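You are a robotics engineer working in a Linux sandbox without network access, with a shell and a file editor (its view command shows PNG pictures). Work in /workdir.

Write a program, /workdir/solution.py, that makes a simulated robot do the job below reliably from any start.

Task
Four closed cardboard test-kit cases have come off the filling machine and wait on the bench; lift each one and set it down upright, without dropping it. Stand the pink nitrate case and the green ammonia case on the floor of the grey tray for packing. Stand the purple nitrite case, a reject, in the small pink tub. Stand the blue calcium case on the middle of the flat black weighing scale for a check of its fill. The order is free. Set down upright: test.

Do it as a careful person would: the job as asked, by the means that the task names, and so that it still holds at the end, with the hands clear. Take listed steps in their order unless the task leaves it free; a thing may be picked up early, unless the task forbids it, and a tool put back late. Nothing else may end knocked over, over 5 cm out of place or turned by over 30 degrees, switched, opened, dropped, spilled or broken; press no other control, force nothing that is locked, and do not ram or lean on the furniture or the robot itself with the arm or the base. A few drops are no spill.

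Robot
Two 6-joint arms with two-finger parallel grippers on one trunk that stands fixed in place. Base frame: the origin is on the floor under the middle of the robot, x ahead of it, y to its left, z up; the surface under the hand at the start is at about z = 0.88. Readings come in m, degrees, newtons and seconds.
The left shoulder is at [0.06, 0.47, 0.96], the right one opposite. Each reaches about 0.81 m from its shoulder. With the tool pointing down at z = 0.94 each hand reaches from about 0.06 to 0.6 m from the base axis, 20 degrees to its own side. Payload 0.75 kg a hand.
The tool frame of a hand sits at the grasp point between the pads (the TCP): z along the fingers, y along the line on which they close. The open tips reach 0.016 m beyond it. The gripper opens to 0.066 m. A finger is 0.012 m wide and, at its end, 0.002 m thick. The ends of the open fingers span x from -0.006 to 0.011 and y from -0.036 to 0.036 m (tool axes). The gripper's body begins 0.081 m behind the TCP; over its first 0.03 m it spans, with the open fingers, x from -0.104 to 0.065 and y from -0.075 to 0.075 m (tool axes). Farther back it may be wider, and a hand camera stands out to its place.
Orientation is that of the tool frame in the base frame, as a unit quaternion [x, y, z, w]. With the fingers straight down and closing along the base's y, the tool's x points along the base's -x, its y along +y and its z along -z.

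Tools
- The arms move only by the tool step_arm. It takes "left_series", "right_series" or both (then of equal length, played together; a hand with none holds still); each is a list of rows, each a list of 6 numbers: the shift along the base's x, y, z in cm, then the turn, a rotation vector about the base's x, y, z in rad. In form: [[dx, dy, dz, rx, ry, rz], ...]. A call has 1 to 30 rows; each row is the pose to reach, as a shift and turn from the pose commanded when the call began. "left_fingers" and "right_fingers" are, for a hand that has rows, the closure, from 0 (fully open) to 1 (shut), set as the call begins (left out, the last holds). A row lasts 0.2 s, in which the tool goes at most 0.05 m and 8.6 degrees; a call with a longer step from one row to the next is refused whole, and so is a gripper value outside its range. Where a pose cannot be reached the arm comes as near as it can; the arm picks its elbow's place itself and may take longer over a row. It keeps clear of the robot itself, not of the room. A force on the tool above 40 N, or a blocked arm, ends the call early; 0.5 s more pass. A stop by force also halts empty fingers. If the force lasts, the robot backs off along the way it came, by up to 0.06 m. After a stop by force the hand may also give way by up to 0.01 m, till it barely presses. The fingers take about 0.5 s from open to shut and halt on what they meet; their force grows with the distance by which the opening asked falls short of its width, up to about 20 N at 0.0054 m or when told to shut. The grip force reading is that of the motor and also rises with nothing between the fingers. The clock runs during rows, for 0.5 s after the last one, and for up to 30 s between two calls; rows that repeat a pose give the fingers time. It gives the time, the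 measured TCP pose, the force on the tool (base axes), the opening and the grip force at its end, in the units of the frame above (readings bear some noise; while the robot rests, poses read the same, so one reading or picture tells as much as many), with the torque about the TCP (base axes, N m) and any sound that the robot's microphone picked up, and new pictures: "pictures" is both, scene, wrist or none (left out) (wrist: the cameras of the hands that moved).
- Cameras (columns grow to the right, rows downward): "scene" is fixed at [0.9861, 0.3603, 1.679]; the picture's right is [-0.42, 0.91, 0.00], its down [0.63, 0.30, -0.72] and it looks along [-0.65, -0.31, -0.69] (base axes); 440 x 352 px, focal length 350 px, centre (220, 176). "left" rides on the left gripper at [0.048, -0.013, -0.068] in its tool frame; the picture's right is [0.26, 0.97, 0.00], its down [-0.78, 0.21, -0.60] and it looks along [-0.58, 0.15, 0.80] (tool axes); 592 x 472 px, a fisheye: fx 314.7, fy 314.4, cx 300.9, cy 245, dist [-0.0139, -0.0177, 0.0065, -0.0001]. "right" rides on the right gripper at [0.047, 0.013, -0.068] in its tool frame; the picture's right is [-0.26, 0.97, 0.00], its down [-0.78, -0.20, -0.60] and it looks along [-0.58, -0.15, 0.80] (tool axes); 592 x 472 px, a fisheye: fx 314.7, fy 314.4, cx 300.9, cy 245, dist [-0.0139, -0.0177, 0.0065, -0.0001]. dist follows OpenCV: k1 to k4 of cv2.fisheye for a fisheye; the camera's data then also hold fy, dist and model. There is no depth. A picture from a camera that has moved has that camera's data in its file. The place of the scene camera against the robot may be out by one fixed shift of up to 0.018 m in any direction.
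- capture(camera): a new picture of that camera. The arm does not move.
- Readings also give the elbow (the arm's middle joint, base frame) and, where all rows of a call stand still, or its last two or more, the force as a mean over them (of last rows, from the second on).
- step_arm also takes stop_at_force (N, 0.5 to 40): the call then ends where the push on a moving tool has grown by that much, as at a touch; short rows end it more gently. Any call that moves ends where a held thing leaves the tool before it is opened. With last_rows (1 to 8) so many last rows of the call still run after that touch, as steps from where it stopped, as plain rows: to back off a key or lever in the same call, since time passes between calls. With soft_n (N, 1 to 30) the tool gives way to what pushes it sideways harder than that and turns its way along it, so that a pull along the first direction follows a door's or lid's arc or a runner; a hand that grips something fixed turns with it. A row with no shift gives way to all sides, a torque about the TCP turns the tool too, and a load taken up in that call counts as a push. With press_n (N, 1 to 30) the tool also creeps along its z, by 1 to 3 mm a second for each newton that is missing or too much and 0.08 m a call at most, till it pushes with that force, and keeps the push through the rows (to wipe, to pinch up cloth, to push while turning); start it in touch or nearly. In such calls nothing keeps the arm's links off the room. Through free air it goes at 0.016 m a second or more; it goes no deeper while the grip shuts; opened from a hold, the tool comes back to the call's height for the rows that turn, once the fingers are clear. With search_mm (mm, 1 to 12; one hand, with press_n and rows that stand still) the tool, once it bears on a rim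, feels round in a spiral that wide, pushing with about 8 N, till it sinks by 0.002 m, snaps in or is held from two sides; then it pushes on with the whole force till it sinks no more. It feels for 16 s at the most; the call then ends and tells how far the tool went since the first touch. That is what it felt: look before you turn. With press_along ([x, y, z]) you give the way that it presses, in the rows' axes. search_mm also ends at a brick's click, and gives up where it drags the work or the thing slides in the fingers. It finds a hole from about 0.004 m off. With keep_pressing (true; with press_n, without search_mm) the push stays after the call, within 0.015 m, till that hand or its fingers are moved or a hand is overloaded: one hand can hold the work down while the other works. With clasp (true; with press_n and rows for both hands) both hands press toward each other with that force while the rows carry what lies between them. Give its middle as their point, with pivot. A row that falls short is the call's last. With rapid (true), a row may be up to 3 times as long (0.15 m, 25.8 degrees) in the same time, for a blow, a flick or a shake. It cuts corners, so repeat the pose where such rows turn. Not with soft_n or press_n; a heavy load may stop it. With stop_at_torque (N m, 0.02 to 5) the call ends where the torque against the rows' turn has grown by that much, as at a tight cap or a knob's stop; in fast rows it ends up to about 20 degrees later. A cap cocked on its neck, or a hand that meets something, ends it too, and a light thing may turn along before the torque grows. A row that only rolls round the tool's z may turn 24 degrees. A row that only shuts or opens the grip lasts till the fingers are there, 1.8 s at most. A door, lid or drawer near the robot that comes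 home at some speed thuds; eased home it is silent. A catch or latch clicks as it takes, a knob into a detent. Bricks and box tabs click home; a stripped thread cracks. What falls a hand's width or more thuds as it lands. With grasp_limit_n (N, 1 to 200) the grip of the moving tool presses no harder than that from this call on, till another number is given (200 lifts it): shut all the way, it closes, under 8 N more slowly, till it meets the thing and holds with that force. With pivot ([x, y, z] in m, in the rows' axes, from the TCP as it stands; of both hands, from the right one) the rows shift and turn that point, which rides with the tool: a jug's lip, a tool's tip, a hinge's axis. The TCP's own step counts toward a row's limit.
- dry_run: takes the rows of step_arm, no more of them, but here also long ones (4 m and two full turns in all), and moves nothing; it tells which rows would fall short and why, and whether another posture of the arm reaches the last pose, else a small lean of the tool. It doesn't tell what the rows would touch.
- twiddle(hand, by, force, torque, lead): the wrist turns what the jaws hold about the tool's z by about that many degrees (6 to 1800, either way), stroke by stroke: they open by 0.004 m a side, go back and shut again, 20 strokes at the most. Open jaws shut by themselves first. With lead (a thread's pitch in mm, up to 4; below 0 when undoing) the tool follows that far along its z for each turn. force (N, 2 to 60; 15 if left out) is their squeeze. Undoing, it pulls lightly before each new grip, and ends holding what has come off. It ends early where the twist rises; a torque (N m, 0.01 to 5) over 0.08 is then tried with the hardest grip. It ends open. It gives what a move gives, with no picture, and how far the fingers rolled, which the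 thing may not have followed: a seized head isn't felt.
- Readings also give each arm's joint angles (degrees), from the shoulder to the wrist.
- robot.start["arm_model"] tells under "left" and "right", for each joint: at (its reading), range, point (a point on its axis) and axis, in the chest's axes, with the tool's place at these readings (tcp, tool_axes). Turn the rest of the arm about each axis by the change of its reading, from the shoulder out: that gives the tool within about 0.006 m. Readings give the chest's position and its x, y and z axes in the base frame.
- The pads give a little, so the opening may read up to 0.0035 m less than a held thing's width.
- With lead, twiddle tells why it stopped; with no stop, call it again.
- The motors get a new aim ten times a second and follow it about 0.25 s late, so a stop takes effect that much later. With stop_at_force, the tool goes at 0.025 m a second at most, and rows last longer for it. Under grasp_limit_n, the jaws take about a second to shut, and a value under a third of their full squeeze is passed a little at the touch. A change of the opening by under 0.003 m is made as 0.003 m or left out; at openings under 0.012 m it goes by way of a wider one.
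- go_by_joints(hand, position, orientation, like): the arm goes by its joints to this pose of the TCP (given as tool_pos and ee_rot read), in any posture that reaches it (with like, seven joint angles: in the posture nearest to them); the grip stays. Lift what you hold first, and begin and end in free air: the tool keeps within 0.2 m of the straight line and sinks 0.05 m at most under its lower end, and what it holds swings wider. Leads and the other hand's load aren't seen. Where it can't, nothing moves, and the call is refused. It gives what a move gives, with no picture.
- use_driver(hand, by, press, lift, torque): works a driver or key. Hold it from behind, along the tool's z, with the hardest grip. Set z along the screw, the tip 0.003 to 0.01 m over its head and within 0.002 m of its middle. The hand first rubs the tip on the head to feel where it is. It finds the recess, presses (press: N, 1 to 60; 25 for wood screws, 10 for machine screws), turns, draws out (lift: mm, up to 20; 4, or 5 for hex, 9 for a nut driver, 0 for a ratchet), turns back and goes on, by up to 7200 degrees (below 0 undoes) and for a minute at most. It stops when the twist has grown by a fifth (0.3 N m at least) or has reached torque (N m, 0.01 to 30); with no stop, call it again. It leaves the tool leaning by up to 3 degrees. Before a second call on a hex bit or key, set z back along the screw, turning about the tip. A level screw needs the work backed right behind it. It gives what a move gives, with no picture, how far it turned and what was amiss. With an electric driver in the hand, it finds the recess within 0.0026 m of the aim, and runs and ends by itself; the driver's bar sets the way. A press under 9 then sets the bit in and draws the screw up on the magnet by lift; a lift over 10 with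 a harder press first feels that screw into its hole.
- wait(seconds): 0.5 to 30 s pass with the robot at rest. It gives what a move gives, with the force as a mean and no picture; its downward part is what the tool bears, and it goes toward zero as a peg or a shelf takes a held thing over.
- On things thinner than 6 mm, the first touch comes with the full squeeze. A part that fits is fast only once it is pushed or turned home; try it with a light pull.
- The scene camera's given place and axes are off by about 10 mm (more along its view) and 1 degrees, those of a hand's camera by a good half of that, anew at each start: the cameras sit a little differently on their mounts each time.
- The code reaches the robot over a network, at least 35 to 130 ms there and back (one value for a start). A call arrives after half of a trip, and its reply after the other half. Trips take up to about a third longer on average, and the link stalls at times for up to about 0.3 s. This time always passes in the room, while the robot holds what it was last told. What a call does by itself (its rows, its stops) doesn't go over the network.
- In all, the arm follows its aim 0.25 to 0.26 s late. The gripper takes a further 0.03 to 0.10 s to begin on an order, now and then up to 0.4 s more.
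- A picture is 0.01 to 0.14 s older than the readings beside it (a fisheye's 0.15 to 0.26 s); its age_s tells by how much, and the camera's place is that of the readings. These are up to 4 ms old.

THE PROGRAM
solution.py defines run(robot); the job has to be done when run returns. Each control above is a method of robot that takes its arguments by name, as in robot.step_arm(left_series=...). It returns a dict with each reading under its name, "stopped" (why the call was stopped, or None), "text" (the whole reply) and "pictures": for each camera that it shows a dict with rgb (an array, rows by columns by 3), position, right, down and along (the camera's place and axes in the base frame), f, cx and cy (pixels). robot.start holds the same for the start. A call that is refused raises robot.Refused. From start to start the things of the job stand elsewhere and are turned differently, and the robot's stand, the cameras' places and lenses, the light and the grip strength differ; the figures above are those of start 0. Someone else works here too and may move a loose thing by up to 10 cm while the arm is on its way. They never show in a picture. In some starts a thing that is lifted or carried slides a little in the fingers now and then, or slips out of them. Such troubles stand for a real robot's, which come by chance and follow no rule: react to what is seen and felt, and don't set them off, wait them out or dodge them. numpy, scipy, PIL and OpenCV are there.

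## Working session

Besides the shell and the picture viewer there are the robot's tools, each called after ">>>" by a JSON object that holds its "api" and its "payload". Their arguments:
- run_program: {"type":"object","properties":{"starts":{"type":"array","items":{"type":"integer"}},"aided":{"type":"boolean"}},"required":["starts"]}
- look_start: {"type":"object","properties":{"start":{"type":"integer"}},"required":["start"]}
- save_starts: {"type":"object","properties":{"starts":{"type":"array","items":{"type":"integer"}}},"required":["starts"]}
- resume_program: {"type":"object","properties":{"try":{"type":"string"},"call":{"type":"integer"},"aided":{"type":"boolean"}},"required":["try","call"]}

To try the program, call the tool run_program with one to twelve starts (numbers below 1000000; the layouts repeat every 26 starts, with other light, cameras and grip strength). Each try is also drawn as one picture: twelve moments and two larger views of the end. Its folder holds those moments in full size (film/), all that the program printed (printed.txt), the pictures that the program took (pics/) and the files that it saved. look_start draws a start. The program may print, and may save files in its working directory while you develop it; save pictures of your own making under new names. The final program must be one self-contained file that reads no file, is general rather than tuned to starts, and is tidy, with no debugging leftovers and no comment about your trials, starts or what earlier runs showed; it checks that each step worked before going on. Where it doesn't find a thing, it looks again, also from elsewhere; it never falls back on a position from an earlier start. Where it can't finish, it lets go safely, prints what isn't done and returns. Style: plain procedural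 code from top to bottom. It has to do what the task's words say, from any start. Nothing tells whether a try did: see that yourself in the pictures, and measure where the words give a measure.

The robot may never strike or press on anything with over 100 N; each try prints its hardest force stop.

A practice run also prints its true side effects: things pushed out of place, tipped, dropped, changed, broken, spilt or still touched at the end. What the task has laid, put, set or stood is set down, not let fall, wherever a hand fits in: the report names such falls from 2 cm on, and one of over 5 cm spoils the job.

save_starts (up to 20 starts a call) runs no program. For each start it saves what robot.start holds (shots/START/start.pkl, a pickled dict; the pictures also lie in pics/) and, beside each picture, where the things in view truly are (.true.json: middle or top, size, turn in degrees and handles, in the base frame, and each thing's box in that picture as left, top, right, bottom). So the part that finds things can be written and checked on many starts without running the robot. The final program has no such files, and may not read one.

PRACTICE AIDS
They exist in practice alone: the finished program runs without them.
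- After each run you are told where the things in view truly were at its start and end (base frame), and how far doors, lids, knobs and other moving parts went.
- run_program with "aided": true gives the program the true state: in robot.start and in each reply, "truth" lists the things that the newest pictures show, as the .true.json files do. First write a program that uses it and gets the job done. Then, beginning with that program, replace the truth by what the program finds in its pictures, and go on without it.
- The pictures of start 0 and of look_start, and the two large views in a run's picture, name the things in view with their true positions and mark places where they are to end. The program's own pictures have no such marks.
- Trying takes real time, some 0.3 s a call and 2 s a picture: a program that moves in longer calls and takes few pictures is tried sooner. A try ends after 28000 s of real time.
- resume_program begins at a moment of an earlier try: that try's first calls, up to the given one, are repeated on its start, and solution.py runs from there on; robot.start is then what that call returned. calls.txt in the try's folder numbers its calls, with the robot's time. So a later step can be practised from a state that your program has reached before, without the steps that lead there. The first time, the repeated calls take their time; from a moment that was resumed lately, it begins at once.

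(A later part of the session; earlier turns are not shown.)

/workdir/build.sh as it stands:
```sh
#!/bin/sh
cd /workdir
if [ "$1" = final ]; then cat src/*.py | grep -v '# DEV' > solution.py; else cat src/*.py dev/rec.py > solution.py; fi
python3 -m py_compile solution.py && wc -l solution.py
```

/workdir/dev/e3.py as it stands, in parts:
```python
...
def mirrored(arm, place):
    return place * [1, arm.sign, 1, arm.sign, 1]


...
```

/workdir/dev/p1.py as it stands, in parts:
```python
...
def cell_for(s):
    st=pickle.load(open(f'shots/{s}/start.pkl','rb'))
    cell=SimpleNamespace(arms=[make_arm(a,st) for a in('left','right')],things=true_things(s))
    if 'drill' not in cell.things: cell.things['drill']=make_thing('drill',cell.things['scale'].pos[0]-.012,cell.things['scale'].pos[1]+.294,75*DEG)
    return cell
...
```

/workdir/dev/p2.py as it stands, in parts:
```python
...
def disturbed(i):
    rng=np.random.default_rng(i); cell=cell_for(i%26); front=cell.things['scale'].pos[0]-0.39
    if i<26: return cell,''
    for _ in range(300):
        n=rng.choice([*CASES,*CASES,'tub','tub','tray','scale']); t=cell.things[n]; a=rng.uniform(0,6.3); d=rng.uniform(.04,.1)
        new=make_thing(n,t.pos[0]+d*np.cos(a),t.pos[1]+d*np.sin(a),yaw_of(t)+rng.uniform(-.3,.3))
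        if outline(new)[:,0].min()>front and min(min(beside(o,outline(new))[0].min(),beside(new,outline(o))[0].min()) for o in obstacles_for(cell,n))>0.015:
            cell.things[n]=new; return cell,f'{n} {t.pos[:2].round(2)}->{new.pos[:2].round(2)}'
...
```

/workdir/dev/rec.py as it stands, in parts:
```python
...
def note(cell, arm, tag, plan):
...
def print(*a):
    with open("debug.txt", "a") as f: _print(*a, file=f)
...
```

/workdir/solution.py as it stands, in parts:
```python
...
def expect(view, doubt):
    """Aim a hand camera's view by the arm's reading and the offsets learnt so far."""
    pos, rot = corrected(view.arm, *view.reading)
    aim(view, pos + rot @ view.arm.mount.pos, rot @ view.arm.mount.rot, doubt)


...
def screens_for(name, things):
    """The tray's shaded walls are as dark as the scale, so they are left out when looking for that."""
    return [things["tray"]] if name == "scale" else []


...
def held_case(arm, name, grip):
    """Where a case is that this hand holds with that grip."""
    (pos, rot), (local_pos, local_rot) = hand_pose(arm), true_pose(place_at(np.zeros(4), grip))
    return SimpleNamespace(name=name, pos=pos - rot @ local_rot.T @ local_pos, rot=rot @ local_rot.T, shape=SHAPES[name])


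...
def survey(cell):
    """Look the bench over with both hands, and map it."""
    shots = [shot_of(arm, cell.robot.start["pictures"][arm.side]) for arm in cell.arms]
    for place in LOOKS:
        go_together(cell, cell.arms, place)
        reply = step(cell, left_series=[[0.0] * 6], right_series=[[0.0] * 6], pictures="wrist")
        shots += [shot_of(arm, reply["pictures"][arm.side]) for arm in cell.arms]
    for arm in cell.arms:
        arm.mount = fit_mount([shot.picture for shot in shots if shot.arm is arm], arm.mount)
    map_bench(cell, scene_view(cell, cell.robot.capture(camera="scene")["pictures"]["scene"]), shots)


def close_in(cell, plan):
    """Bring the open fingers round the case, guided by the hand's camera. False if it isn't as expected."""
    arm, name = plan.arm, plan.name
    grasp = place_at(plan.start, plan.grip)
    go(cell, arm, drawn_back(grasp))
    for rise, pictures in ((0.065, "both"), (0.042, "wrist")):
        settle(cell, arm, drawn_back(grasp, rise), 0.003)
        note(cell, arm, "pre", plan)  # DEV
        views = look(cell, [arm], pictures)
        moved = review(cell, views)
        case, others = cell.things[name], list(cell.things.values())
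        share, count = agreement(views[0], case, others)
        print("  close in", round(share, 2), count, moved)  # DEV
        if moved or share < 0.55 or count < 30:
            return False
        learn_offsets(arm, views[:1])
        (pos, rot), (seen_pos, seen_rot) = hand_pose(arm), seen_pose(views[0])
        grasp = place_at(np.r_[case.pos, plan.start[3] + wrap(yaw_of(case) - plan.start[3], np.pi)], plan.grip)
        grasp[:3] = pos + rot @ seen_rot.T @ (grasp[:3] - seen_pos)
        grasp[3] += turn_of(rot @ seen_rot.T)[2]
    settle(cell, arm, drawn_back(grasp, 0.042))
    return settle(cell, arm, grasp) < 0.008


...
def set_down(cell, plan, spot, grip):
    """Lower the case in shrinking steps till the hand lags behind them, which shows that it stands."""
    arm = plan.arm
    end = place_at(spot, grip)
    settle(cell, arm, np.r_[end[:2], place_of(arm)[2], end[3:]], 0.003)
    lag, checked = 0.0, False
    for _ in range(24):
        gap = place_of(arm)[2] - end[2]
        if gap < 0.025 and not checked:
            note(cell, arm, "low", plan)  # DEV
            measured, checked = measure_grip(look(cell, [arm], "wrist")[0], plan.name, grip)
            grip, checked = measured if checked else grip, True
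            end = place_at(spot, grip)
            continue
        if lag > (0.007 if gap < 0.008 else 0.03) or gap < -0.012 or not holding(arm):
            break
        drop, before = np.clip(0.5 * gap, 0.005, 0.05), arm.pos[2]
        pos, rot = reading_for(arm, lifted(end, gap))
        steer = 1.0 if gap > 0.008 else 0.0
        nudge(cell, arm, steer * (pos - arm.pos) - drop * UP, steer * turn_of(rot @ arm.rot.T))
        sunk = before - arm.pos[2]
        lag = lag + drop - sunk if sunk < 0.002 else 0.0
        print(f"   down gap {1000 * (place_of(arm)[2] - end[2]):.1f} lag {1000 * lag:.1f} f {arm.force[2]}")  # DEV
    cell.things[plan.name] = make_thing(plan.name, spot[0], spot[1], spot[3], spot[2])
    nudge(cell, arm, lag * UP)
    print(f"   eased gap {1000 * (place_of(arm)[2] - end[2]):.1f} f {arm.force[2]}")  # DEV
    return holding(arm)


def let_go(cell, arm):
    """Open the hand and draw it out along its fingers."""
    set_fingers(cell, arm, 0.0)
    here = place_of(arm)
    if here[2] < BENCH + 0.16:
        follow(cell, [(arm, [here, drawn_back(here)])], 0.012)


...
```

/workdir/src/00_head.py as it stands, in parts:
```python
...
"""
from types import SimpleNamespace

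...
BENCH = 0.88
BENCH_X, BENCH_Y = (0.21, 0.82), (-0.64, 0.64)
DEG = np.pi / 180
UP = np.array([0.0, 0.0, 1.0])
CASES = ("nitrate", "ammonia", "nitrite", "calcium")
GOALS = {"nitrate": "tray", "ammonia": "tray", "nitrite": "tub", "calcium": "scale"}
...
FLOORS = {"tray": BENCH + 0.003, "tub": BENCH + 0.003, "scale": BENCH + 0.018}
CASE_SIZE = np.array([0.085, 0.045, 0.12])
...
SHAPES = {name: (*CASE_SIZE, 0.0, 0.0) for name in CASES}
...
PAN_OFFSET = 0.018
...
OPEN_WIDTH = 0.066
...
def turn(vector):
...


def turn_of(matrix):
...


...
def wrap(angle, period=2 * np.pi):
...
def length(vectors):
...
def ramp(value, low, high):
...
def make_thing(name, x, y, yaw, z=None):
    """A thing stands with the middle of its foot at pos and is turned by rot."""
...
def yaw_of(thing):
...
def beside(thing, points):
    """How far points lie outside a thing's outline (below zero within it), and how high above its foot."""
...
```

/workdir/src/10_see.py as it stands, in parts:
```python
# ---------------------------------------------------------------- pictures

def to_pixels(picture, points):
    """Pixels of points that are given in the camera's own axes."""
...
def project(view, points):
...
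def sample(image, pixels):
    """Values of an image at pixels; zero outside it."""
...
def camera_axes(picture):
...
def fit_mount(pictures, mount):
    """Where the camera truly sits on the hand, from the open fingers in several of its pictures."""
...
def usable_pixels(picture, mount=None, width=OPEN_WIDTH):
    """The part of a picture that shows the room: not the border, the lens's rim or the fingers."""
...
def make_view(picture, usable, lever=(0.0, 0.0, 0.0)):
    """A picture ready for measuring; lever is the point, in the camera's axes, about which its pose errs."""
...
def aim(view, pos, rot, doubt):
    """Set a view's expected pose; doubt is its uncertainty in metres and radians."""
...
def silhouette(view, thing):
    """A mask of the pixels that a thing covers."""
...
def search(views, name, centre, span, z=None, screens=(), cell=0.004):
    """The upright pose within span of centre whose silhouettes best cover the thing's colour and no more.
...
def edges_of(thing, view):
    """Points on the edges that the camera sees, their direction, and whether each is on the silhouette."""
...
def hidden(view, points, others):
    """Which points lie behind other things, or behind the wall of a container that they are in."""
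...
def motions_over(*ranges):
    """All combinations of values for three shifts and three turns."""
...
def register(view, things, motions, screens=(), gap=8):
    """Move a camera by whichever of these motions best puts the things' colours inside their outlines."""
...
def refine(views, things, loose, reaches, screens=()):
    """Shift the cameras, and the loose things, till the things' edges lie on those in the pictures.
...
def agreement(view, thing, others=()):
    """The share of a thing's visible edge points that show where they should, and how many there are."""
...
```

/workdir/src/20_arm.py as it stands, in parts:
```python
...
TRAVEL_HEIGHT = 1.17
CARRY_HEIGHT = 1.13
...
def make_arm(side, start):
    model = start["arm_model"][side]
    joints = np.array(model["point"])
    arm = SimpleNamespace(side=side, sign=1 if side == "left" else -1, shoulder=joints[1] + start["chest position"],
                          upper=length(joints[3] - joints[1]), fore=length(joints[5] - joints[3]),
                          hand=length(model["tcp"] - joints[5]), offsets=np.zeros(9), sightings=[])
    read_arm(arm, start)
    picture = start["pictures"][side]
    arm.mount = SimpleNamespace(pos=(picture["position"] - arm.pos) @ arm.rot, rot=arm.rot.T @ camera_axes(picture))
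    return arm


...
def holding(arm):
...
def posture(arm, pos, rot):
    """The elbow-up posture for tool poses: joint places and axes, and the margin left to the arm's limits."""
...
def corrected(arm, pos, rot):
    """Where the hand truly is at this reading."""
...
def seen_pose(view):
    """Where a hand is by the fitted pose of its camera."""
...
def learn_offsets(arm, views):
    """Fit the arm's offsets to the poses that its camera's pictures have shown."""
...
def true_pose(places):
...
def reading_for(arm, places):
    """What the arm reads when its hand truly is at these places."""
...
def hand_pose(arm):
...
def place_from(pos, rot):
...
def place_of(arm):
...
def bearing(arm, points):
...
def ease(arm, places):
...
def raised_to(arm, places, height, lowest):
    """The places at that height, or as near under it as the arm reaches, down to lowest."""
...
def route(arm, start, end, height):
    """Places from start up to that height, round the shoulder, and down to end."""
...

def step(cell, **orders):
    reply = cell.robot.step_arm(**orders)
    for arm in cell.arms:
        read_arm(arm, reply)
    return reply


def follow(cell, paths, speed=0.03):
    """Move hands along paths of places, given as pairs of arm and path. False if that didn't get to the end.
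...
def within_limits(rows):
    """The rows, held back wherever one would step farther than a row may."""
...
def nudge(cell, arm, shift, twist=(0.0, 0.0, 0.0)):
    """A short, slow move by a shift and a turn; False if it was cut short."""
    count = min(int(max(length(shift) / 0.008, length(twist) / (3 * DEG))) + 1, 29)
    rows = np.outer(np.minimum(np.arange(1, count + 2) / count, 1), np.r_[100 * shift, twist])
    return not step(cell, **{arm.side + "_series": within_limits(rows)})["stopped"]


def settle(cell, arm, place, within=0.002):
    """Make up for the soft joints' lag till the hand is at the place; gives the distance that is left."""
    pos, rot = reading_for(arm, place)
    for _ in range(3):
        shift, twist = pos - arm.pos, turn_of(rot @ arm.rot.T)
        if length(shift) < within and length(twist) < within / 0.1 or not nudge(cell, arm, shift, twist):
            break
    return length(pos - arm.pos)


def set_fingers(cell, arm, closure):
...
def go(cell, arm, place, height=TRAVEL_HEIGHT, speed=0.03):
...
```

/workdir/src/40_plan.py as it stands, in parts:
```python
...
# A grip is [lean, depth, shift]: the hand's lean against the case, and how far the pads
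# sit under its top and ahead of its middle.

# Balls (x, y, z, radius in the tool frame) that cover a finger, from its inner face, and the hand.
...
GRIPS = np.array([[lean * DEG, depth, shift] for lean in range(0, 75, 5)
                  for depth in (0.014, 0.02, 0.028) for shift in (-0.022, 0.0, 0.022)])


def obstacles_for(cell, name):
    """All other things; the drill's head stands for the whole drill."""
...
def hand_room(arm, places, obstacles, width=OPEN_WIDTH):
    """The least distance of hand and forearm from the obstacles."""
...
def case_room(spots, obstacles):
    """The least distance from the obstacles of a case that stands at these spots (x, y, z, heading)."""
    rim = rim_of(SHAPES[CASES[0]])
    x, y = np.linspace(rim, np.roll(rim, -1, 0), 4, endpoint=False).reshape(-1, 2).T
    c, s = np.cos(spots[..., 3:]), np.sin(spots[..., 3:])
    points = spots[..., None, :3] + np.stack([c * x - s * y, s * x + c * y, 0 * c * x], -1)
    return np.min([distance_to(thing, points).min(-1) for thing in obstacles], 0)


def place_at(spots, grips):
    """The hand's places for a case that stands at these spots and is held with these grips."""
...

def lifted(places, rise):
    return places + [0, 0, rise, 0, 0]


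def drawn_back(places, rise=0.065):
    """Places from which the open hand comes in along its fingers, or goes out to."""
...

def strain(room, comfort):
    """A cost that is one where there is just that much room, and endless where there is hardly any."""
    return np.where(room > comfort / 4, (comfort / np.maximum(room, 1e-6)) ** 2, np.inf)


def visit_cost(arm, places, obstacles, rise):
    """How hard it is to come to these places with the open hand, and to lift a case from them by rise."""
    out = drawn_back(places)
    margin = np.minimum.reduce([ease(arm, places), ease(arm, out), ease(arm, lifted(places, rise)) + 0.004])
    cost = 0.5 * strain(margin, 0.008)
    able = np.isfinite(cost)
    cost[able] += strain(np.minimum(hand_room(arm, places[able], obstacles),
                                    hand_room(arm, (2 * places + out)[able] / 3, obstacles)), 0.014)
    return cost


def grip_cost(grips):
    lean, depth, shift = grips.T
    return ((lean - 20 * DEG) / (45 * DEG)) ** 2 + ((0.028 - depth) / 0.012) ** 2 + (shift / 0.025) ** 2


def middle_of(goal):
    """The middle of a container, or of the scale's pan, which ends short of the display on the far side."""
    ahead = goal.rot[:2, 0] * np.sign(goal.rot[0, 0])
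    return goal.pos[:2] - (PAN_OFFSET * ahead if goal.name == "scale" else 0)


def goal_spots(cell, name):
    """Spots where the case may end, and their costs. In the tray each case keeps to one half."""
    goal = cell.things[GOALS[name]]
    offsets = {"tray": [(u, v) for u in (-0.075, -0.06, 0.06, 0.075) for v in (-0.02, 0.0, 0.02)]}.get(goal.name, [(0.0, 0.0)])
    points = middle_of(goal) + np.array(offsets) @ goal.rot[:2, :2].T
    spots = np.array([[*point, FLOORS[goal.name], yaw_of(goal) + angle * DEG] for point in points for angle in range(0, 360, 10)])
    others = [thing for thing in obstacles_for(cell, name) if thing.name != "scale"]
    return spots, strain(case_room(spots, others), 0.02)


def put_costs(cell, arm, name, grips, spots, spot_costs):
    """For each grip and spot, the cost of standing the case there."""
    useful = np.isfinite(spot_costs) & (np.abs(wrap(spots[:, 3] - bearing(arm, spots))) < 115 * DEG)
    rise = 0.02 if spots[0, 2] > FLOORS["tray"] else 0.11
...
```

```bash
cd /workdir && cp -r src src_v1 && python3 - <<'EOF'
p='/workdir/src/00_head.py'; s=open(p).read()
s=s.replace("BENCH_X, BENCH_Y = (0.21, 0.82), (-0.64, 0.64)\n","BENCH_X, BENCH_Y = (0.21, 0.82), (-0.64, 0.64)\n")
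open(p,'w').write(s.rstrip('\n')+'\n\n\n')

p='/workdir/src/10_see.py'; s=open(p).read()
open(p,'w').write(s.rstrip('\n')+'\n\n\n')

p='/workdir/src/20_arm.py'; s=open(p).read()
s=s.replace('''def step(cell, **orders):
    reply = cell.robot.step_arm(**orders)
''','''def step(cell, **orders):
    try:
        reply = cell.robot.step_arm(**orders)
    except cell.robot.Refused as refusal:
        return {"stopped": f"refused: {refusal}"}
''')
s=s.replace('''    """Make up for the soft joints' lag till the hand is at the place; gives the distance that is left."""
    pos, rot = reading_for(arm, place)
    for _ in range(3):
        shift, twist = pos - arm.pos, turn_of(rot @ arm.rot.T)
        if length(shift) < within and length(twist) < within / 0.1 or not nudge(cell, arm, shift, twist):
            break
''','''    """Make up for the soft joints' lag till the hand is at the place; gives the distance that is left."""
    pos, rot = reading_for(arm, place)
    loaded = holding(arm)
    for _ in range(3):
        shift, twist = pos - arm.pos, turn_of(rot @ arm.rot.T)
        if length(shift) < within and length(twist) < within / 0.1 or loaded and not holding(arm):
            break
        nudge(cell, arm, shift, twist)
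''')
s=s.replace('''    """A short, slow move by a shift and a turn; False if it was cut short."""''','''    """A short, slow move by a shift and a turn."""''')
s=s.replace('''    return not step(cell, **{arm.side + "_series": within_limits(rows)})["stopped"]''','''    step(cell, **{arm.side + "_series": within_limits(rows)})''')
open(p,'w').write(s.rstrip('\n')+'\n\n\n')
EOF
cat > src/30_world.py <<'EOF'
# ---------------------------------------------------------------- keeping track of the bench
#
# cell.things is the map, cell.lost names what isn't where the map has it, and cell.memory
# is the bench as the fixed camera last saw each part of it.

UPRIGHT = (0.03, 0.03, 0, 0, 0, 0.5)
SLACK = (0.002, 0.002, 0, 0, 0, 2 * DEG)


def shot_of(arm, picture):
    return SimpleNamespace(arm=arm, picture=picture, reading=(arm.pos, arm.rot), width=arm.width)


def expect(view, doubt):
    """Aim a hand camera's view by the arm's reading and the offsets learnt so far."""
    pos, rot = corrected(view.arm, *view.reading)
    aim(view, pos + rot @ view.arm.mount.pos, rot @ view.arm.mount.rot, doubt)


def hand_view(shot, doubt=(0.005, 1.0 * DEG)):
    mount = shot.arm.mount
    view = make_view(shot.picture, usable_pixels(shot.picture, mount, shot.width), -mount.pos @ mount.rot)
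    view.arm, view.reading = shot.arm, shot.reading
    expect(view, doubt)
    return view


def scene_view(cell, picture):
    """The fixed camera's view, without the parts that the arms and their loads cover."""
    usable = usable_pixels(picture)
    for arm in cell.arms:
        pos, rot = hand_pose(arm)
        pose = posture(arm, pos, rot)
        balls = [(pos + rot @ point, radius) for point, radius in (
            ((0, 0, -0.01), 0.05), ((0, 0, -0.08), 0.09), ((-0.07, 0, -0.13), 0.06))]
        balls += [(point, 0.055) for point in (*np.linspace(arm.shoulder, pose.elbow, 7), *np.linspace(pose.elbow, pose.wrist, 8))]
        balls += [(pos - drop * UP, 0.06) for drop in (0.01, 0.07) if holding(arm)]
        for point, radius in balls:
            local = (point - cell.scene.pos) @ cell.scene.rot
            if local[2] > 0.1:
                u, v = to_pixels(picture, local)
                cv2.circle(usable, (int(u), int(v)), int(picture["f"] * radius / local[2]), 0, -1)
    view = make_view(picture, usable)
    aim(view, cell.scene.pos, cell.scene.rot, cell.scene.doubt)
    return view


def look(cell, arms):
    """Views from these hands as they stand, followed by the fixed camera's."""
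    pictures = step(cell, **{arm.side + "_series": [[0.0] * 6] for arm in arms}, pictures="both")["pictures"]
    return [hand_view(shot_of(arm, pictures[arm.side])) for arm in arms] + [scene_view(cell, pictures["scene"])]


def pinned(view):
    fixed = copy(view)
    aim(fixed, view.pos, view.rot, (0, 0))
    return fixed


def support(views, things, others):
    """How many edge points of the things show where they should, and how many ought to."""
    shares, counts = np.reshape([agreement(view, thing, others) for view in views for thing in things], (-1, 2)).T
    return shares @ counts, counts.sum()


def fair_views(views, thing):
    """The views that look down on a thing steeply enough, or from near enough, to judge where it is."""
    ways = [view.pos - thing.pos for view in views]
    return [view for view, way in zip(views, ways) if way[2] > 0.6 * length(way[:2]) or thing.name != "scale" and length(way) < 0.3]


def screens_for(name, things):
    """The tray's shaded walls are as dark as the scale, so they are left out when looking for that."""
    return [things["tray"]] if name == "scale" else []


def search_bench(views, name, things):
    return search(views, name, np.mean([BENCH_X, BENCH_Y], 1), 0.68, screens=screens_for(name, things), cell=0.012)


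def found(views, thing, others):
    shown, due = support(fair_views(views, thing), [thing], others)
    print("   found", thing.name, np.round(thing.pos, 3), round(yaw_of(thing) / DEG), round(shown), due)  # DEV
    return shown > max(0.4 * due, 25)


def map_bench(cell, scene, shots):
    """Find all things, the fixed camera's true pose and the arms' offsets from the first pictures."""
    hands = [hand_view(shot, (0.003, 3 * DEG)) for shot in shots]
    views = [scene, *hands]
    things = cell.things
    for name in (*FLOORS, *CASES):
        things[name] = search_bench(views, name, things)
    for reaches, doubt in (((36, 24, 14), 1.5), ((30, 24, 14, 8, 4), 1.0), ((14, 8, 4, 4), 1.0)):
        if reaches[0] > 20:
            for name, thing in things.items():
                things[name] = search(views, name, thing.pos[:2], 0.04, screens=screens_for(name, things))
        fitted = list(things.values())
        refine(views, fitted, dict.fromkeys(things, UPRIGHT), reaches)
        cell.lost = {thing.name for thing in fitted if reaches[0] < 20 and not found(views, thing, fitted)}
        for arm in cell.arms:
            arm.sightings = []
            own = [view for view in hands if view.arm is arm]
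            learn_offsets(arm, [view for view in own if support([view], fitted, fitted)[0] > 45] or own)
        for view in hands:
            expect(view, (0.003, doubt * DEG))
    things["drill"] = search(views, "drill", search_bench(views, "drill", things).pos[:2], 0.04)
    cell.homes = [things[name].pos for name in CASES if name not in cell.lost]
    cell.scene = scene
    aim(scene, scene.pos, scene.rot, (0.001, 0.1 * DEG))


def remember(cell, scene):
    cell.memory = np.where(scene.usable[..., None] > 0, scene.maps["shade"], cell.memory)


def put_on_map(cell, thing):
    """Note a thing's new place; what the fixed camera saw of the old and the new place no longer holds."""
    for place in (cell.things[thing.name], thing):
        cell.memory[cv2.dilate(silhouette(cell.scene, place), np.ones((5, 5))) > 0] = 0
    cell.things[thing.name] = thing
    cell.vouched.discard(thing.name)


def sameness(cell, scene, thing):
    """The share of spots along a thing's edges that the fixed camera shows as before; None if too few are known."""
    points = edges_of(thing, scene)[0]
    patches = project(scene, points)[:, None] + np.argwhere(np.ones((7, 7))) - 3
    known = sample(scene.usable * (cell.memory[..., 0] > 0), patches).min(1) > 0.99
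    known &= ~hidden(scene, points, [other for other in cell.things.values() if other is not thing])
    if known.sum() < 10:
        return None
    now, before = (np.log(sample(image, patches[known])) for image in (scene.maps["shade"], cell.memory))
    now, before = now - now.mean(1, keepdims=True), before - before.mean(1, keepdims=True)
    return np.mean(2 * (now * before).sum((1, 2)) > 0.8 * (now ** 2 + before ** 2).sum((1, 2)))


def fit_view(view, things, screens):
    """Find a hand camera's pose from the mapped things, starting where it is expected and from a coarse search."""
    guesses = [copy(view), copy(view)]
    shifts = np.arange(-0.012, 0.013, 0.003)
    register(guesses[1], things, motions_over(shifts, shifts, shifts, [0], [0], [0]), screens)
    refine(guesses, things, {}, (14, 8, 4), screens)
    best = max(guesses, key=lambda guess: support([guess], things, things + screens)[0])
    view.pos, view.rot = best.pos, best.rot


def review(cell, views, held=None):
    """Sharpen the map with new views, the fixed camera's last. False if a thing is no longer where the map has it."""
    things = [thing for name, thing in cell.things.items() if name not in ("drill", held, *cell.lost)]
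    screens = [cell.things[name] for name in ("drill", held) if name]
    same = {thing.name: sameness(cell, views[-1], thing) for thing in things}
    moved = {name for name, share in same.items() if share is not None and share < 0.6}
    things = [thing for thing in things if thing.name not in moved]
    for view in views[:-1]:
        fit_view(view, things, screens)
    refine(views, things, dict.fromkeys(same, SLACK), (14, 8, 4, 4), screens)
    for thing in things:
        shown, due = support(fair_views(views, thing), [thing], things + screens)
        if due >= 20 and shown < due * (0.5 if same[thing.name] is None else 0.25) and thing.name not in cell.vouched:
            moved.add(thing.name)
        if due >= 20 and shown < 0.6 * due and (same[thing.name] is None or shown < 0.35 * due): print("   weak", thing.name, round(shown), due, same[thing.name])  # DEV
    remember(cell, views[-1])
    if moved: print("   MOVED", moved, {name: same[name] for name in moved})  # DEV
    cell.lost |= moved
    return not moved


def floor_at(cell, point):
    """The height at which a case stands at this point."""
    return max([BENCH] + [floor for name, floor in FLOORS.items() if beside(cell.things[name], point)[0] < 0])


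def find_again(cell, views, name):
    """Look for a lost thing where it was, near there and all over the bench."""
    old, screens = cell.things[name], screens_for(name, cell.things)
    others = [thing for thing in cell.things.values() if thing.name not in cell.lost]
    guesses = [copy(old)]
    for rough in (search(views, name, old.pos[:2], 0.16, screens=screens, cell=0.008), search_bench(views, name, cell.things)):
        guesses.append(search(views, name, rough.pos[:2], 0.04, floor_at(cell, rough.pos) if name in CASES else None, screens))
    for guess in guesses:
        refine(views, [guess], {name: UPRIGHT}, (24, 14, 8, 4), others)
    new = max(guesses, key=lambda guess: np.dot(support(views, [guess], others), (1, -0.3)))
    if found(views, new, others):
        cell.things[name] = new
        cell.lost.discard(name)
        if length(new.pos - old.pos) < 0.01:
            cell.vouched.add(name)


def measure_grip(view, name, grip):
    """How the case sits between the fingers, given how it did before; None if the picture doesn't tell.

    Only the edges of its top show the depth, and the background can mimic them, so many depths are tried.
    """
    case = make_thing(name, 0, 0, 0, 0.0)
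    pos, rot = true_pose(place_at(np.zeros(4), grip))
    same, slid, mount = copy(view), copy(view), view.arm.mount
    for guess in (same, slid):
        aim(guess, pos + rot @ mount.pos, rot @ mount.rot, (0.01, 0.004, 0.01, 2 * DEG, 10 * DEG, 2 * DEG))
    shifts = np.arange(-0.018, 0.019, 0.002)
    register(slid, [case], motions_over(shifts, [-0.002, 0, 0.002], shifts, [0], np.arange(-21, 22, 3) * DEG, [0]), gap=12)
    refine([same, slid], [case], {}, (24, 14, 8, 4))
    guesses = [same, slid]
    for rise in np.arange(-0.008, 0.025, 0.004):
        guesses.append(copy(slid))
        guesses[-1].pos = slid.pos + (pos[2] + rise - seen_pose(slid)[0][2]) * UP
    refine(guesses[2:], [case], {}, (14, 8, 4))
    x, _, z, _, lean = np.transpose([place_from(*seen_pose(guess)) for guess in guesses])
    grips = np.c_[lean, CASE_SIZE[2] - z, x]
    shares, counts = np.transpose([agreement(guess, case) for guess in guesses])
    colour = (view.maps[name] - 0.3) * view.usable
    cover = np.array([(colour * silhouette(guess, case)).sum() for guess in guesses])
    unlikely = 2 * np.minimum(length((grips - grip) / [0.1, 0.01, 0.01]), 1) + 25 * ramp(grips[:, 1] - grip[1], 0.006, 0.014)
    best = (counts * (shares - 0.5) + cover / 200 - unlikely).argmax()
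    print("   grip", np.round(grips[best] * [1 / DEG, 1000, 1000], 1), best, round(shares[best], 2), counts[best])  # DEV
    return grips[best] if shares[best] > 0.5 and counts[best] >= 12 else None


def held_case(arm, name, grip):
    """Where a case is that this hand holds with that grip."""
    (pos, rot), (local_pos, local_rot) = hand_pose(arm), true_pose(place_at(np.zeros(4), grip))
    return SimpleNamespace(name=name, pos=pos - rot @ local_rot.T @ local_pos, rot=rot @ local_rot.T, shape=SHAPES[name])


EOF
python3 - <<'EOF'
p='/workdir/src/00_head.py'; s=open(p).read()
s=s.replace("from types import SimpleNamespace","from copy import copy\nfrom types import SimpleNamespace")
open(p,'w').write(s)
p='/workdir/src/40_plan.py'; s=open(p).read()
s=s.lstrip('\n')
s=s.replace('''# sit under its top and ahead of its middle.
''','''# sit under its top and ahead of its middle. A spot is [x, y, z, heading] of a case's foot.
''')
s=s.replace('''                  for depth in (0.014, 0.02, 0.028) for shift in (-0.022, 0.0, 0.022)])
''','''                  for depth in (0.014, 0.02, 0.028) for shift in (-0.022, 0.0, 0.022)])
# The highest cost of a move that is planned, and of one that is carried on with a case in the hand.
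WORKABLE, BEARABLE = 25, 300
''')
a=s.index('def strain(')
s=s[:a]+'''def strain(room, comfort):
    """A cost that is one where there is just that much room, and grows without bound as the room runs out."""
    return (comfort / np.maximum(room, 1e-6)) ** 2


def visit_costs(cell, arm, name, grips, spots):
    """For each grip and spot, how hard it is to come and go with the open hand, and to lift the case clear."""
    places, obstacles = place_at(spots, grips[:, None]), obstacles_for(cell, name)
    out, up = drawn_back(places), places.copy()
    up[..., 2] += np.where(spots[:, 2] > FLOORS["tray"], 0.02, 0.11)
    costs = 0.5 * strain(np.minimum.reduce([ease(arm, places), ease(arm, out), ease(arm, up) + 0.004]), 0.008)
    able = costs < BEARABLE
    costs[able] += strain(np.minimum(hand_room(arm, places[able], obstacles),
                                     hand_room(arm, (2 * places + out)[able] / 3, obstacles)), 0.014)
    return costs


def pick_costs(cell, arm, name, spots):
    """For each grip and spot, the cost of taking the case from there. Leans that have failed with it cost more."""
    lean, depth, shift = GRIPS.T
    own = ((lean - 20 * DEG) / (45 * DEG)) ** 2 + ((0.028 - depth) / 0.012) ** 2 + (shift / 0.025) ** 2
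    own += sum(np.abs(lean - failed) < 8 * DEG for failed in cell.failed[name])
    return own[:, None] + visit_costs(cell, arm, name, GRIPS, spots)


def put_costs(cell, arm, name, grips, spots):
    """For each grip and spot, the cost of standing the case there."""
    others = [thing for thing in obstacles_for(cell, name) if thing.name != "scale" or spots[0, 2] < FLOORS["scale"]]
    costs = np.tile(strain(case_room(spots, others), 0.02), (len(grips), 1))
    costs[:, np.abs(wrap(spots[:, 3] - bearing(arm, spots))) > 115 * DEG] = np.inf
    useful = costs[0] < BEARABLE
    costs[:, useful] += visit_costs(cell, arm, name, grips, spots[useful])
    return costs


def middle_of(goal):
    """The middle of a container, or of the scale's pan, which ends short of the display on the far side."""
    ahead = goal.rot[:2, 0] * np.sign(goal.rot[0, 0])
    return goal.pos[:2] - (PAN_OFFSET * ahead if goal.name == "scale" else 0)


def spots_at(goal):
    """Spots where a case may stand at a goal, at headings all round. In the tray it keeps to one half."""
    offsets = [(u, v) for u in (-0.075, -0.06, 0.06, 0.075) for v in (-0.02, 0, 0.02)] if goal.name == "tray" else [(0, 0)]
    points = middle_of(goal) + np.array(offsets) @ goal.rot[:2, :2].T
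    return np.array([[*point, FLOORS[goal.name], yaw_of(goal) + angle * DEG] for point in points for angle in range(0, 360, 10)])


def spare_spots(cell):
    """Spots where a case can wait: where cases stood at first, and in the tray, which both arms reach."""
    homes = [[*home, angle * DEG] for home in cell.homes if floor_at(cell, home) == BENCH for angle in range(0, 360, 10)]
    return np.array([*homes, *spots_at(cell.things["tray"])])


def plan_move(cell, arm, name, spots, onward=0.0):
    """The easiest way for this arm to take the case to one of the spots, each with the cost of going on from it."""
    case = cell.things[name]
    starts = np.array([[*case.pos, yaw_of(case) + flip] for flip in (0, np.pi)])
    picks = pick_costs(cell, arm, name, starts)
    able = picks.min(1) <= max(WORKABLE, np.sort(picks.min(1))[0])
    puts = put_costs(cell, arm, name, GRIPS[able], spots) + onward
    costs = picks[able].min(1) + puts.min(1)
    best = costs.argmin()
    return SimpleNamespace(name=name, arm=arm, cost=costs[best], grip=GRIPS[able][best], spare=np.ndim(onward) > 0,
                           start=starts[picks[able][best].argmin()], end=spots[puts[best].argmin()])


def onward_costs(cell, name, spots):
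    """For each spot, the cost of taking the case from there to its goal, by either arm and from either end."""
    ends = spots_at(cell.things[GOALS[name]])
    return np.min([(pick_costs(cell, arm, name, spots + [0, 0, 0, flip]) + put_costs(cell, arm, name, GRIPS, ends).min(1)[:, None]).min(0)
                   for arm in cell.arms for flip in (0, np.pi)], 0)


def in_place(cell, name):
    case, goal = cell.things[name], cell.things[GOALS[name]]
    if cell.lost & {name, goal.name}:
        return False
    if goal.name == "scale":
        return length(case.pos[:2] - middle_of(goal)) < 0.02
    return beside(goal, case.pos)[0] < -0.02


def next_plan(cell):
    """The easiest move of a case to its goal or, if there is none, to a spot for a better grip. None if neither.

    The calcium case goes early, as the far way to the scale leads over the tray.
    """
    waiting = [name for name in CASES if not cell.lost & {name, GOALS[name]} and not in_place(cell, name)]
    plans = [plan_move(cell, arm, name, spots_at(cell.things[GOALS[name]])) for name in waiting for arm in cell.arms]
    if not any(plan.cost < WORKABLE for plan in plans):
        spots = spare_spots(cell)
        plans = [plan_move(cell, arm, name, spots, onward)
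                 for name in waiting for onward in [onward_costs(cell, name, spots)] for arm in cell.arms]
    return min((plan for plan in plans if plan.cost < WORKABLE), key=lambda plan: plan.cost - 2 * (plan.name == "calcium"), default=None)


def choose_spot(cell, plan):
    """Suit the plan's end to the grip and the bench as they now are; a spare spot has to do if the goal won't."""
    plan.spare = plan.spare or GOALS[plan.name] in cell.lost
    spots = spare_spots(cell) if plan.spare else spots_at(cell.things[GOALS[plan.name]])
    costs = put_costs(cell, plan.arm, plan.name, plan.grip[None], spots)[0]
    costs += np.minimum(length(spots[:, :2] - plan.end[:2]) / 0.03, 3) ** 2 + (wrap(spots[:, 3] - plan.end[3]) / (30 * DEG)) ** 2
    print("   spot", plan.spare, round(costs.min(), 1), spots[costs.argmin()])  # DEV
    if costs.min() < BEARABLE:
        plan.end = spots[costs.argmin()]
    elif plan.spare:
        plan.end = plan.start
    else:
        plan.spare, plan.end = True, plan.start
        choose_spot(cell, plan)


'''
s=s.replace('''    """The least distance from the obstacles of a case that stands at these spots (x, y, z, heading)."""''','''    """The least distance from the obstacles of a case that stands at these spots."""''')
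s=s.replace('''def lifted(places, rise):
    return places + [0, 0, rise, 0, 0]


''','')
open(p,'w').write(s)
EOF
cat > src/50_act.py <<'EOF'
# ---------------------------------------------------------------- doing the job

# Places of the left hand for looking over the bench; it waits at the last. The right hand's are mirrored.
LOOKS = np.array([(0.37, 0.33, 1.17, -25, 0), (0.42, 0.13, 1.16, -42, 28), (0.27, 0.14, 1.17, -65, 5),
                  (0.22, 0.22, 1.18, 15, 0), (0.24, 0.36, 1.19, -12, 0)]) * [1, 1, 1, DEG, DEG]
MORE_LOOKS = np.array([(0.28, 0.46, 1.18, 20, 0), (0.42, 0.42, 1.17, -50, 0), (0.45, 0.24, 1.17, -20, 10)]) * [1, 1, 1, DEG, DEG]


def go_together(cell, arms, place):
    follow(cell, [(arm, route(arm, place_of(arm), place * [1, arm.sign, 1, arm.sign, 1], TRAVEL_HEIGHT)) for arm in arms])


def park(cell, arms):
    away = [arm for arm in arms if length(place_of(arm)[:3] - LOOKS[-1, :3] * [1, arm.sign, 1]) > 0.05]
    if away:
        go_together(cell, away, LOOKS[-1])


def tour(cell, arms, places):
    """Shots of these hands' cameras from each of the places."""
    shots = []
    for place in places:
        go_together(cell, arms, place)
        pictures = step(cell, **{arm.side + "_series": [[0.0] * 6] for arm in arms}, pictures="wrist")["pictures"]
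        shots += [shot_of(arm, pictures[arm.side]) for arm in arms]
    return shots


def survey(cell):
    """Look the bench over with both hands, and map it."""
    pictures = cell.robot.start["pictures"]
    first = scene_view(cell, pictures["scene"])
    shots = [shot_of(arm, pictures[arm.side]) for arm in cell.arms] + tour(cell, cell.arms, LOOKS)
    for arm in cell.arms:
        arm.mount = fit_mount([shot.picture for shot in shots if shot.arm is arm], arm.mount)
    map_bench(cell, scene_view(cell, cell.robot.capture(camera="scene")["pictures"]["scene"]), shots)
    remember(cell, cell.scene)
    remember(cell, first)


def look_again(cell, held=None):
    """Look the bench over from more places with the free hands, and find what is lost."""
    free = [arm for arm in cell.arms if not holding(arm)]
    print("  LOOK AGAIN", cell.lost, held)  # DEV
    note(cell, free[0], "tour", None)  # DEV
    views = [hand_view(shot) for shot in tour(cell, free, [*MORE_LOOKS, *LOOKS])] + look(cell, cell.arms)
    review(cell, views, held)
    views = [pinned(view) for view in views]
    cell.things["drill"] = search(views, "drill", cell.things["drill"].pos[:2], 0.13)
    for name in (*FLOORS, *CASES):
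        if name in cell.lost:
            find_again(cell, views, name)


def close_in(cell, plan):
    """Bring the open fingers round the case, guided by the hand's camera. False if anything isn't as expected."""
    arm, case = plan.arm, cell.things[plan.name]
    grasp = place_at(plan.start, plan.grip)
    if not go(cell, arm, drawn_back(grasp)):
        return False
    for rise in (0.065, 0.042):
        settle(cell, arm, drawn_back(grasp, rise), 0.003)
        note(cell, arm, "pre", plan)  # DEV
        views = look(cell, [arm])
        if not review(cell, views):
            return False
        share, count = agreement(views[0], case, cell.things.values())
        print("  close in", round(share, 2), count)  # DEV
        if share < 0.55 or count < 30:
            return False
        learn_offsets(arm, views[:1])
        (pos, rot), (seen_pos, seen_rot) = hand_pose(arm), seen_pose(views[0])
        grasp = place_at(np.r_[case.pos, plan.start[3] + wrap(yaw_of(case) - plan.start[3], np.pi)], plan.grip)
        grasp[:3] = pos + rot @ seen_rot.T @ (grasp[:3] - seen_pos)
        grasp[3] += turn_of(rot @ seen_rot.T)[2]
    settle(cell, arm, drawn_back(grasp, 0.042))
    return settle(cell, arm, grasp) < 0.008


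def take(cell, plan):
    """Grip the case and lift it a little. False if it isn't in the fingers then."""
    arm = plan.arm
    set_fingers(cell, arm, 1.0)
    print("  closed", arm.width)  # DEV
    if holding(arm):
        nudge(cell, arm, 0.03 * UP)
    return holding(arm)


def check_load(cell, plan):
    """Measure how the held case sits, and look at the bench. False if the case is gone or a thing has been moved."""
    arm = plan.arm
    note(cell, arm, "load", plan)  # DEV
    views = look(cell, sorted(cell.arms, key=lambda other: other is not arm))
    if not holding(arm):
        return False
    grip = measure_grip(views[0], plan.name, plan.grip)
    if grip is not None:
        plan.grip = grip
    put_on_map(cell, held_case(arm, plan.name, plan.grip))
    return review(cell, views, plan.name)


def carry(cell, plan, spot):
    """Lift the case clear and hold it over a spot. False if it doesn't get there."""
    arm = plan.arm
    start, end = place_of(arm), place_at(spot, plan.grip)
    hover = raised_to(arm, end, CARRY_HEIGHT if spot[2] < FLOORS["scale"] else end[2] + 0.045, end[2] + 0.025)
    if length(hover[:3] - start[:3]) > 0.02 or abs(wrap(hover[3] - start[3])) > 12 * DEG:
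        top = raised_to(arm, start, CARRY_HEIGHT, start[2])
        if not (holding(arm) and follow(cell, [(arm, [start, top])], 0.02)):
            return False
        settle(cell, arm, top, 0.008)
        if not (holding(arm) and go(cell, arm, hover, CARRY_HEIGHT, 0.022)):
            return False
    settle(cell, arm, hover, 0.004)
    return holding(arm)


def lower(cell, plan, down_to):
    """Lower the case in shrinking steps till it is that far over its spot or is borne; gives the gap that is left.

    The joints' friction hides a light touch from the force reading, but the hand then lags behind its steps.
    """
    arm, end = plan.arm, place_at(plan.end, plan.grip)
    lag = 0.0
    for _ in range(24):
        gap = place_of(arm)[2] - end[2]
        if gap < down_to or lag > (0.007 if gap < 0.008 else 0.03) or not holding(arm):
            break
        drop, before = np.clip(0.5 * gap, 0.005, 0.05), arm.pos[2]
        pos, rot = reading_for(arm, end + [0, 0, gap, 0, 0])
        steer = float(gap > 0.008)
        nudge(cell, arm, steer * (pos - arm.pos) - drop * UP, steer * turn_of(rot @ arm.rot.T))
        sunk = before - arm.pos[2]
        lag = lag + drop - sunk if sunk < 0.002 else 0.0
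        print(f"   down gap {1000 * (place_of(arm)[2] - end[2]):.1f} lag {1000 * lag:.1f} f {arm.force[2]}")  # DEV
    if lag:
        nudge(cell, arm, 0.6 * lag * UP)
    print(f"   eased gap {1000 * (place_of(arm)[2] - end[2]):.1f} f {arm.force[2]}")  # DEV
    return gap


def set_down(cell, plan):
    """Carry the case to its spot and lower it there, with checks on the way. False if it doesn't stand there then."""
    choose_spot(cell, plan)
    if not (carry(cell, plan, plan.end) and check_load(cell, plan)):
        return False
    choose_spot(cell, plan)
    if not (carry(cell, plan, plan.end) and lower(cell, plan, 0.025) < 0.03 and check_load(cell, plan)):
        return False
    return lower(cell, plan, -0.012) < 0.02 and holding(plan.arm)


def deliver(cell, plan):
    """Stand the held case down: at its goal if that can be done, else at a spare spot. False if it slips out."""
    calm = check_load(cell, plan)
    for attempt in range(5):
        if calm and set_down(cell, plan):
            return True
        if not carry(cell, plan, plan.start) and not holding(plan.arm):
            return False
        cell.lost.add(GOALS[plan.name])
        check_load(cell, plan)
        look_again(cell, plan.name)
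        calm, plan.spare = holding(plan.arm), plan.spare or attempt >= 2
    plan.end = plan.start
    lower(cell, plan, -0.012)
    return holding(plan.arm)


def let_go(cell, arm):
    """Open the hand and draw it out along its fingers."""
    for _ in range(3):
        if arm.width < OPEN_WIDTH - 0.004:
            set_fingers(cell, arm, 0.0)
    here = place_of(arm)
    if here[2] < BENCH + 0.16:
        follow(cell, [(arm, [here, drawn_back(here)])], 0.012)


def move_case(cell, plan):
    """One go at a case. The hand is open and clear of it afterwards, and the map tells whether it stands."""
    arm, name = plan.arm, plan.name
    print(name, arm.side, round(plan.cost, 1), plan.grip, plan.start, plan.end, plan.spare)  # DEV
    park(cell, [other for other in cell.arms if other is not arm])
    taken = close_in(cell, plan) and take(cell, plan)
    if taken and deliver(cell, plan):
        put_on_map(cell, make_thing(name, *plan.end[[0, 1, 3, 2]]))
        let_go(cell, arm)
        note(cell, arm, "back", plan)  # DEV
        review(cell, look(cell, [arm]))
        return
    print("  FAILED", taken, arm.width)  # DEV
    if taken:
        put_on_map(cell, make_thing(name, *place_of(arm)[[0, 1, 3]]))
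    let_go(cell, arm)
    cell.lost.add(name)
    cell.failed[name].append(plan.grip[0])


def run(robot):
    picture = robot.start["pictures"]["scene"]
    cell = SimpleNamespace(robot=robot, arms=[make_arm(side, robot.start) for side in ("left", "right")],
                           scene=SimpleNamespace(pos=picture["position"], rot=camera_axes(picture), doubt=(0.015, DEG)),
                           things={}, lost=set(), vouched=set(), failed={name: [] for name in CASES},
                           memory=np.zeros(picture["rgb"].shape, np.float32))
    survey(cell)
    for _ in range(14):
        if cell.lost:
            look_again(cell)
        plan = next_plan(cell)
        if plan:
            move_case(cell, plan)
            continue
        park(cell, cell.arms)
        note(cell, cell.arms[0], "final", None)  # DEV
        if review(cell, look(cell, cell.arms)):
            break
    park(cell, cell.arms)
    for name in CASES:
        if not in_place(cell, name):
            print(f"Not done: the {name} case was not seen standing at its place, the {GOALS[name]}.")
EOF
./build.sh; cat > dev/p3.py <<'EOF'
from p2 import *
def one(i):
    cell,what=disturbed(i); out=[]; cell.lost=set(); cell.failed={n:[] for n in CASES}; cell.homes=[cell.things[n].pos for n in CASES]; t0=time.time()
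    for _ in range(8):
        p=next_plan(cell)
        if not p: break
        out.append(f"{p.name[:7]}/{p.arm.side[0]} {p.cost:.1f}"+(f' SPARE {p.end.round(2)}' if p.spare else ''))
        cell.things[p.name]=make_thing(p.name,p.end[0],p.end[1],p.end[3],p.end[2])
    return f'{i} {what} '+' | '.join(out)+f' {time.time()-t0:.0f}s '+str([n for n in CASES if not in_place(cell,n)])
if __name__=='__main__':
    print('\n'.join(Pool(2).map(one,[0,4,17,18,25,34,86,98,136,174])))
    c=cell_for(0); print([round(float(ease(c.arms[0],p)),3) for p in [*MORE_LOOKS,*LOOKS]])
EOF
OMP_NUM_THREADS=1 OPENBLAS_NUM_THREADS=1 python3 dev/p3.py
```

```text
1340 solution.py
0  calcium/r 1.0 | nitrate/r 0.5 | ammonia/l 0.5 | nitrite/l 0.7 4s []
4  ammonia/l 0.5 | nitrite/l 0.6 | nitrate/r 1.6 | calcium/r 8.5 2s []
17  nitrate/r 0.4 | nitrite/l 0.7 | ammonia/l 1.4 | calcium/r 6.2 2s []
18  nitrate/r 0.5 | ammonia/l 0.6 | nitrite/l 0.6 | calcium/r 6.7 2s []
25  nitrate/r 0.4 | ammonia/l 0.6 | nitrite/l 0.6 | calcium/r 6.9 2s []
34 scale [ 0.69 -0.05]->[ 0.78 -0.05] nitrate/r 0.4 | nitrite/l 0.8 | ammonia/l 1.3 7s ['calcium']
86 scale [ 0.69 -0.05]->[0.72 0.02] nitrate/r 0.4 | nitrite/l 0.8 | ammonia/l 1.3 | calcium/r 13.5 SPARE [0.35 0.17 0.88 0.52] | calcium/l 10.4 7s []
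98 scale [ 0.64 -0.05]->[ 0.69 -0.02] calcium/r 2.5 | nitrate/r 0.5 | nitrite/l 0.6 | ammonia/l 0.7 3s []
136 scale [ 0.64 -0.05]->[ 0.68 -0.03] nitrate/r 0.5 | nitrite/l 0.6 | ammonia/l 1.3 | calcium/r 1.4 SPARE [ 0.43 -0.35  0.88  1.4 ] | calcium/r 1.2 7s []
174 scale [0.64 0.  ]->[0.69 0.05] nitrate/r 0.5 | ammonia/l 0.6 | nitrite/l 0.6 | calcium/r 8.0 SPARE [ 0.46 -0.34  0.88  1.4 ] | calcium/r 7.9 7s []
[0.007, 0.007, 0.01, 0.008, 0.04, 0.011, 0.008, 0.005]
```

```bash
cd /workdir && cat > dev/sum.py <<'EOF'
import sys,re,numpy as np
for run in sys.argv[1:]:
    out=[];G=[];name=None;ev=[];gaps=[]
    def flush():
        if len(G)>1:
            d=np.abs(np.array(G)-G[0]).max(0); e=np.array(G[0][:3])-plan
            if d[:3].max()>3 or np.abs(e).max()>5: ev.append(f"grip {name} plan {plan.round()} {np.round(G).tolist()}")
    for l in open(run+'/debug.txt'):
        m=re.match(r'(\w+) (left|right) (\S+) \[(.*?)\]',l)
        if m: flush(); G=[]; name=m[1]; plan=np.array(m[4].split(),float)*[180/np.pi,1000,1000]; out.append(f'{name[:7]}/{m[2][0]}{m[3]}')
        m=re.match(r'   grip \[(.*?)\] \d+ (\S+)',l)
        if m:
            G.append([float(v) for v in m[1].split()])
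            if float(m[2])<0.6: ev.append(l.strip())
        m=re.match(r'   eased gap (\S+)',l)
        if m: gaps.append(float(m[1]))
        m=re.match(r'   found (\w+).* (\d+) (\S+)$',l)
        if m and int(m[2])<0.55*float(m[3]): ev.append(l.strip())
        m=re.match(r'  close in (\S+)',l)
        if m and float(m[1])<0.7: ev.append(l.strip())
        if re.search('MOVED|FAILED|cut|Not done|LOOK|weak',l): ev.append(l.strip()[:110])
    flush(); print(run[-8:],' '.join(out),'gaps',[round(g) for g in gaps[1::2]],'low',[round(g) for g in gaps[::2]])
    for e in ev: print('      ',e)
EOF
```

```text
(no output)
```

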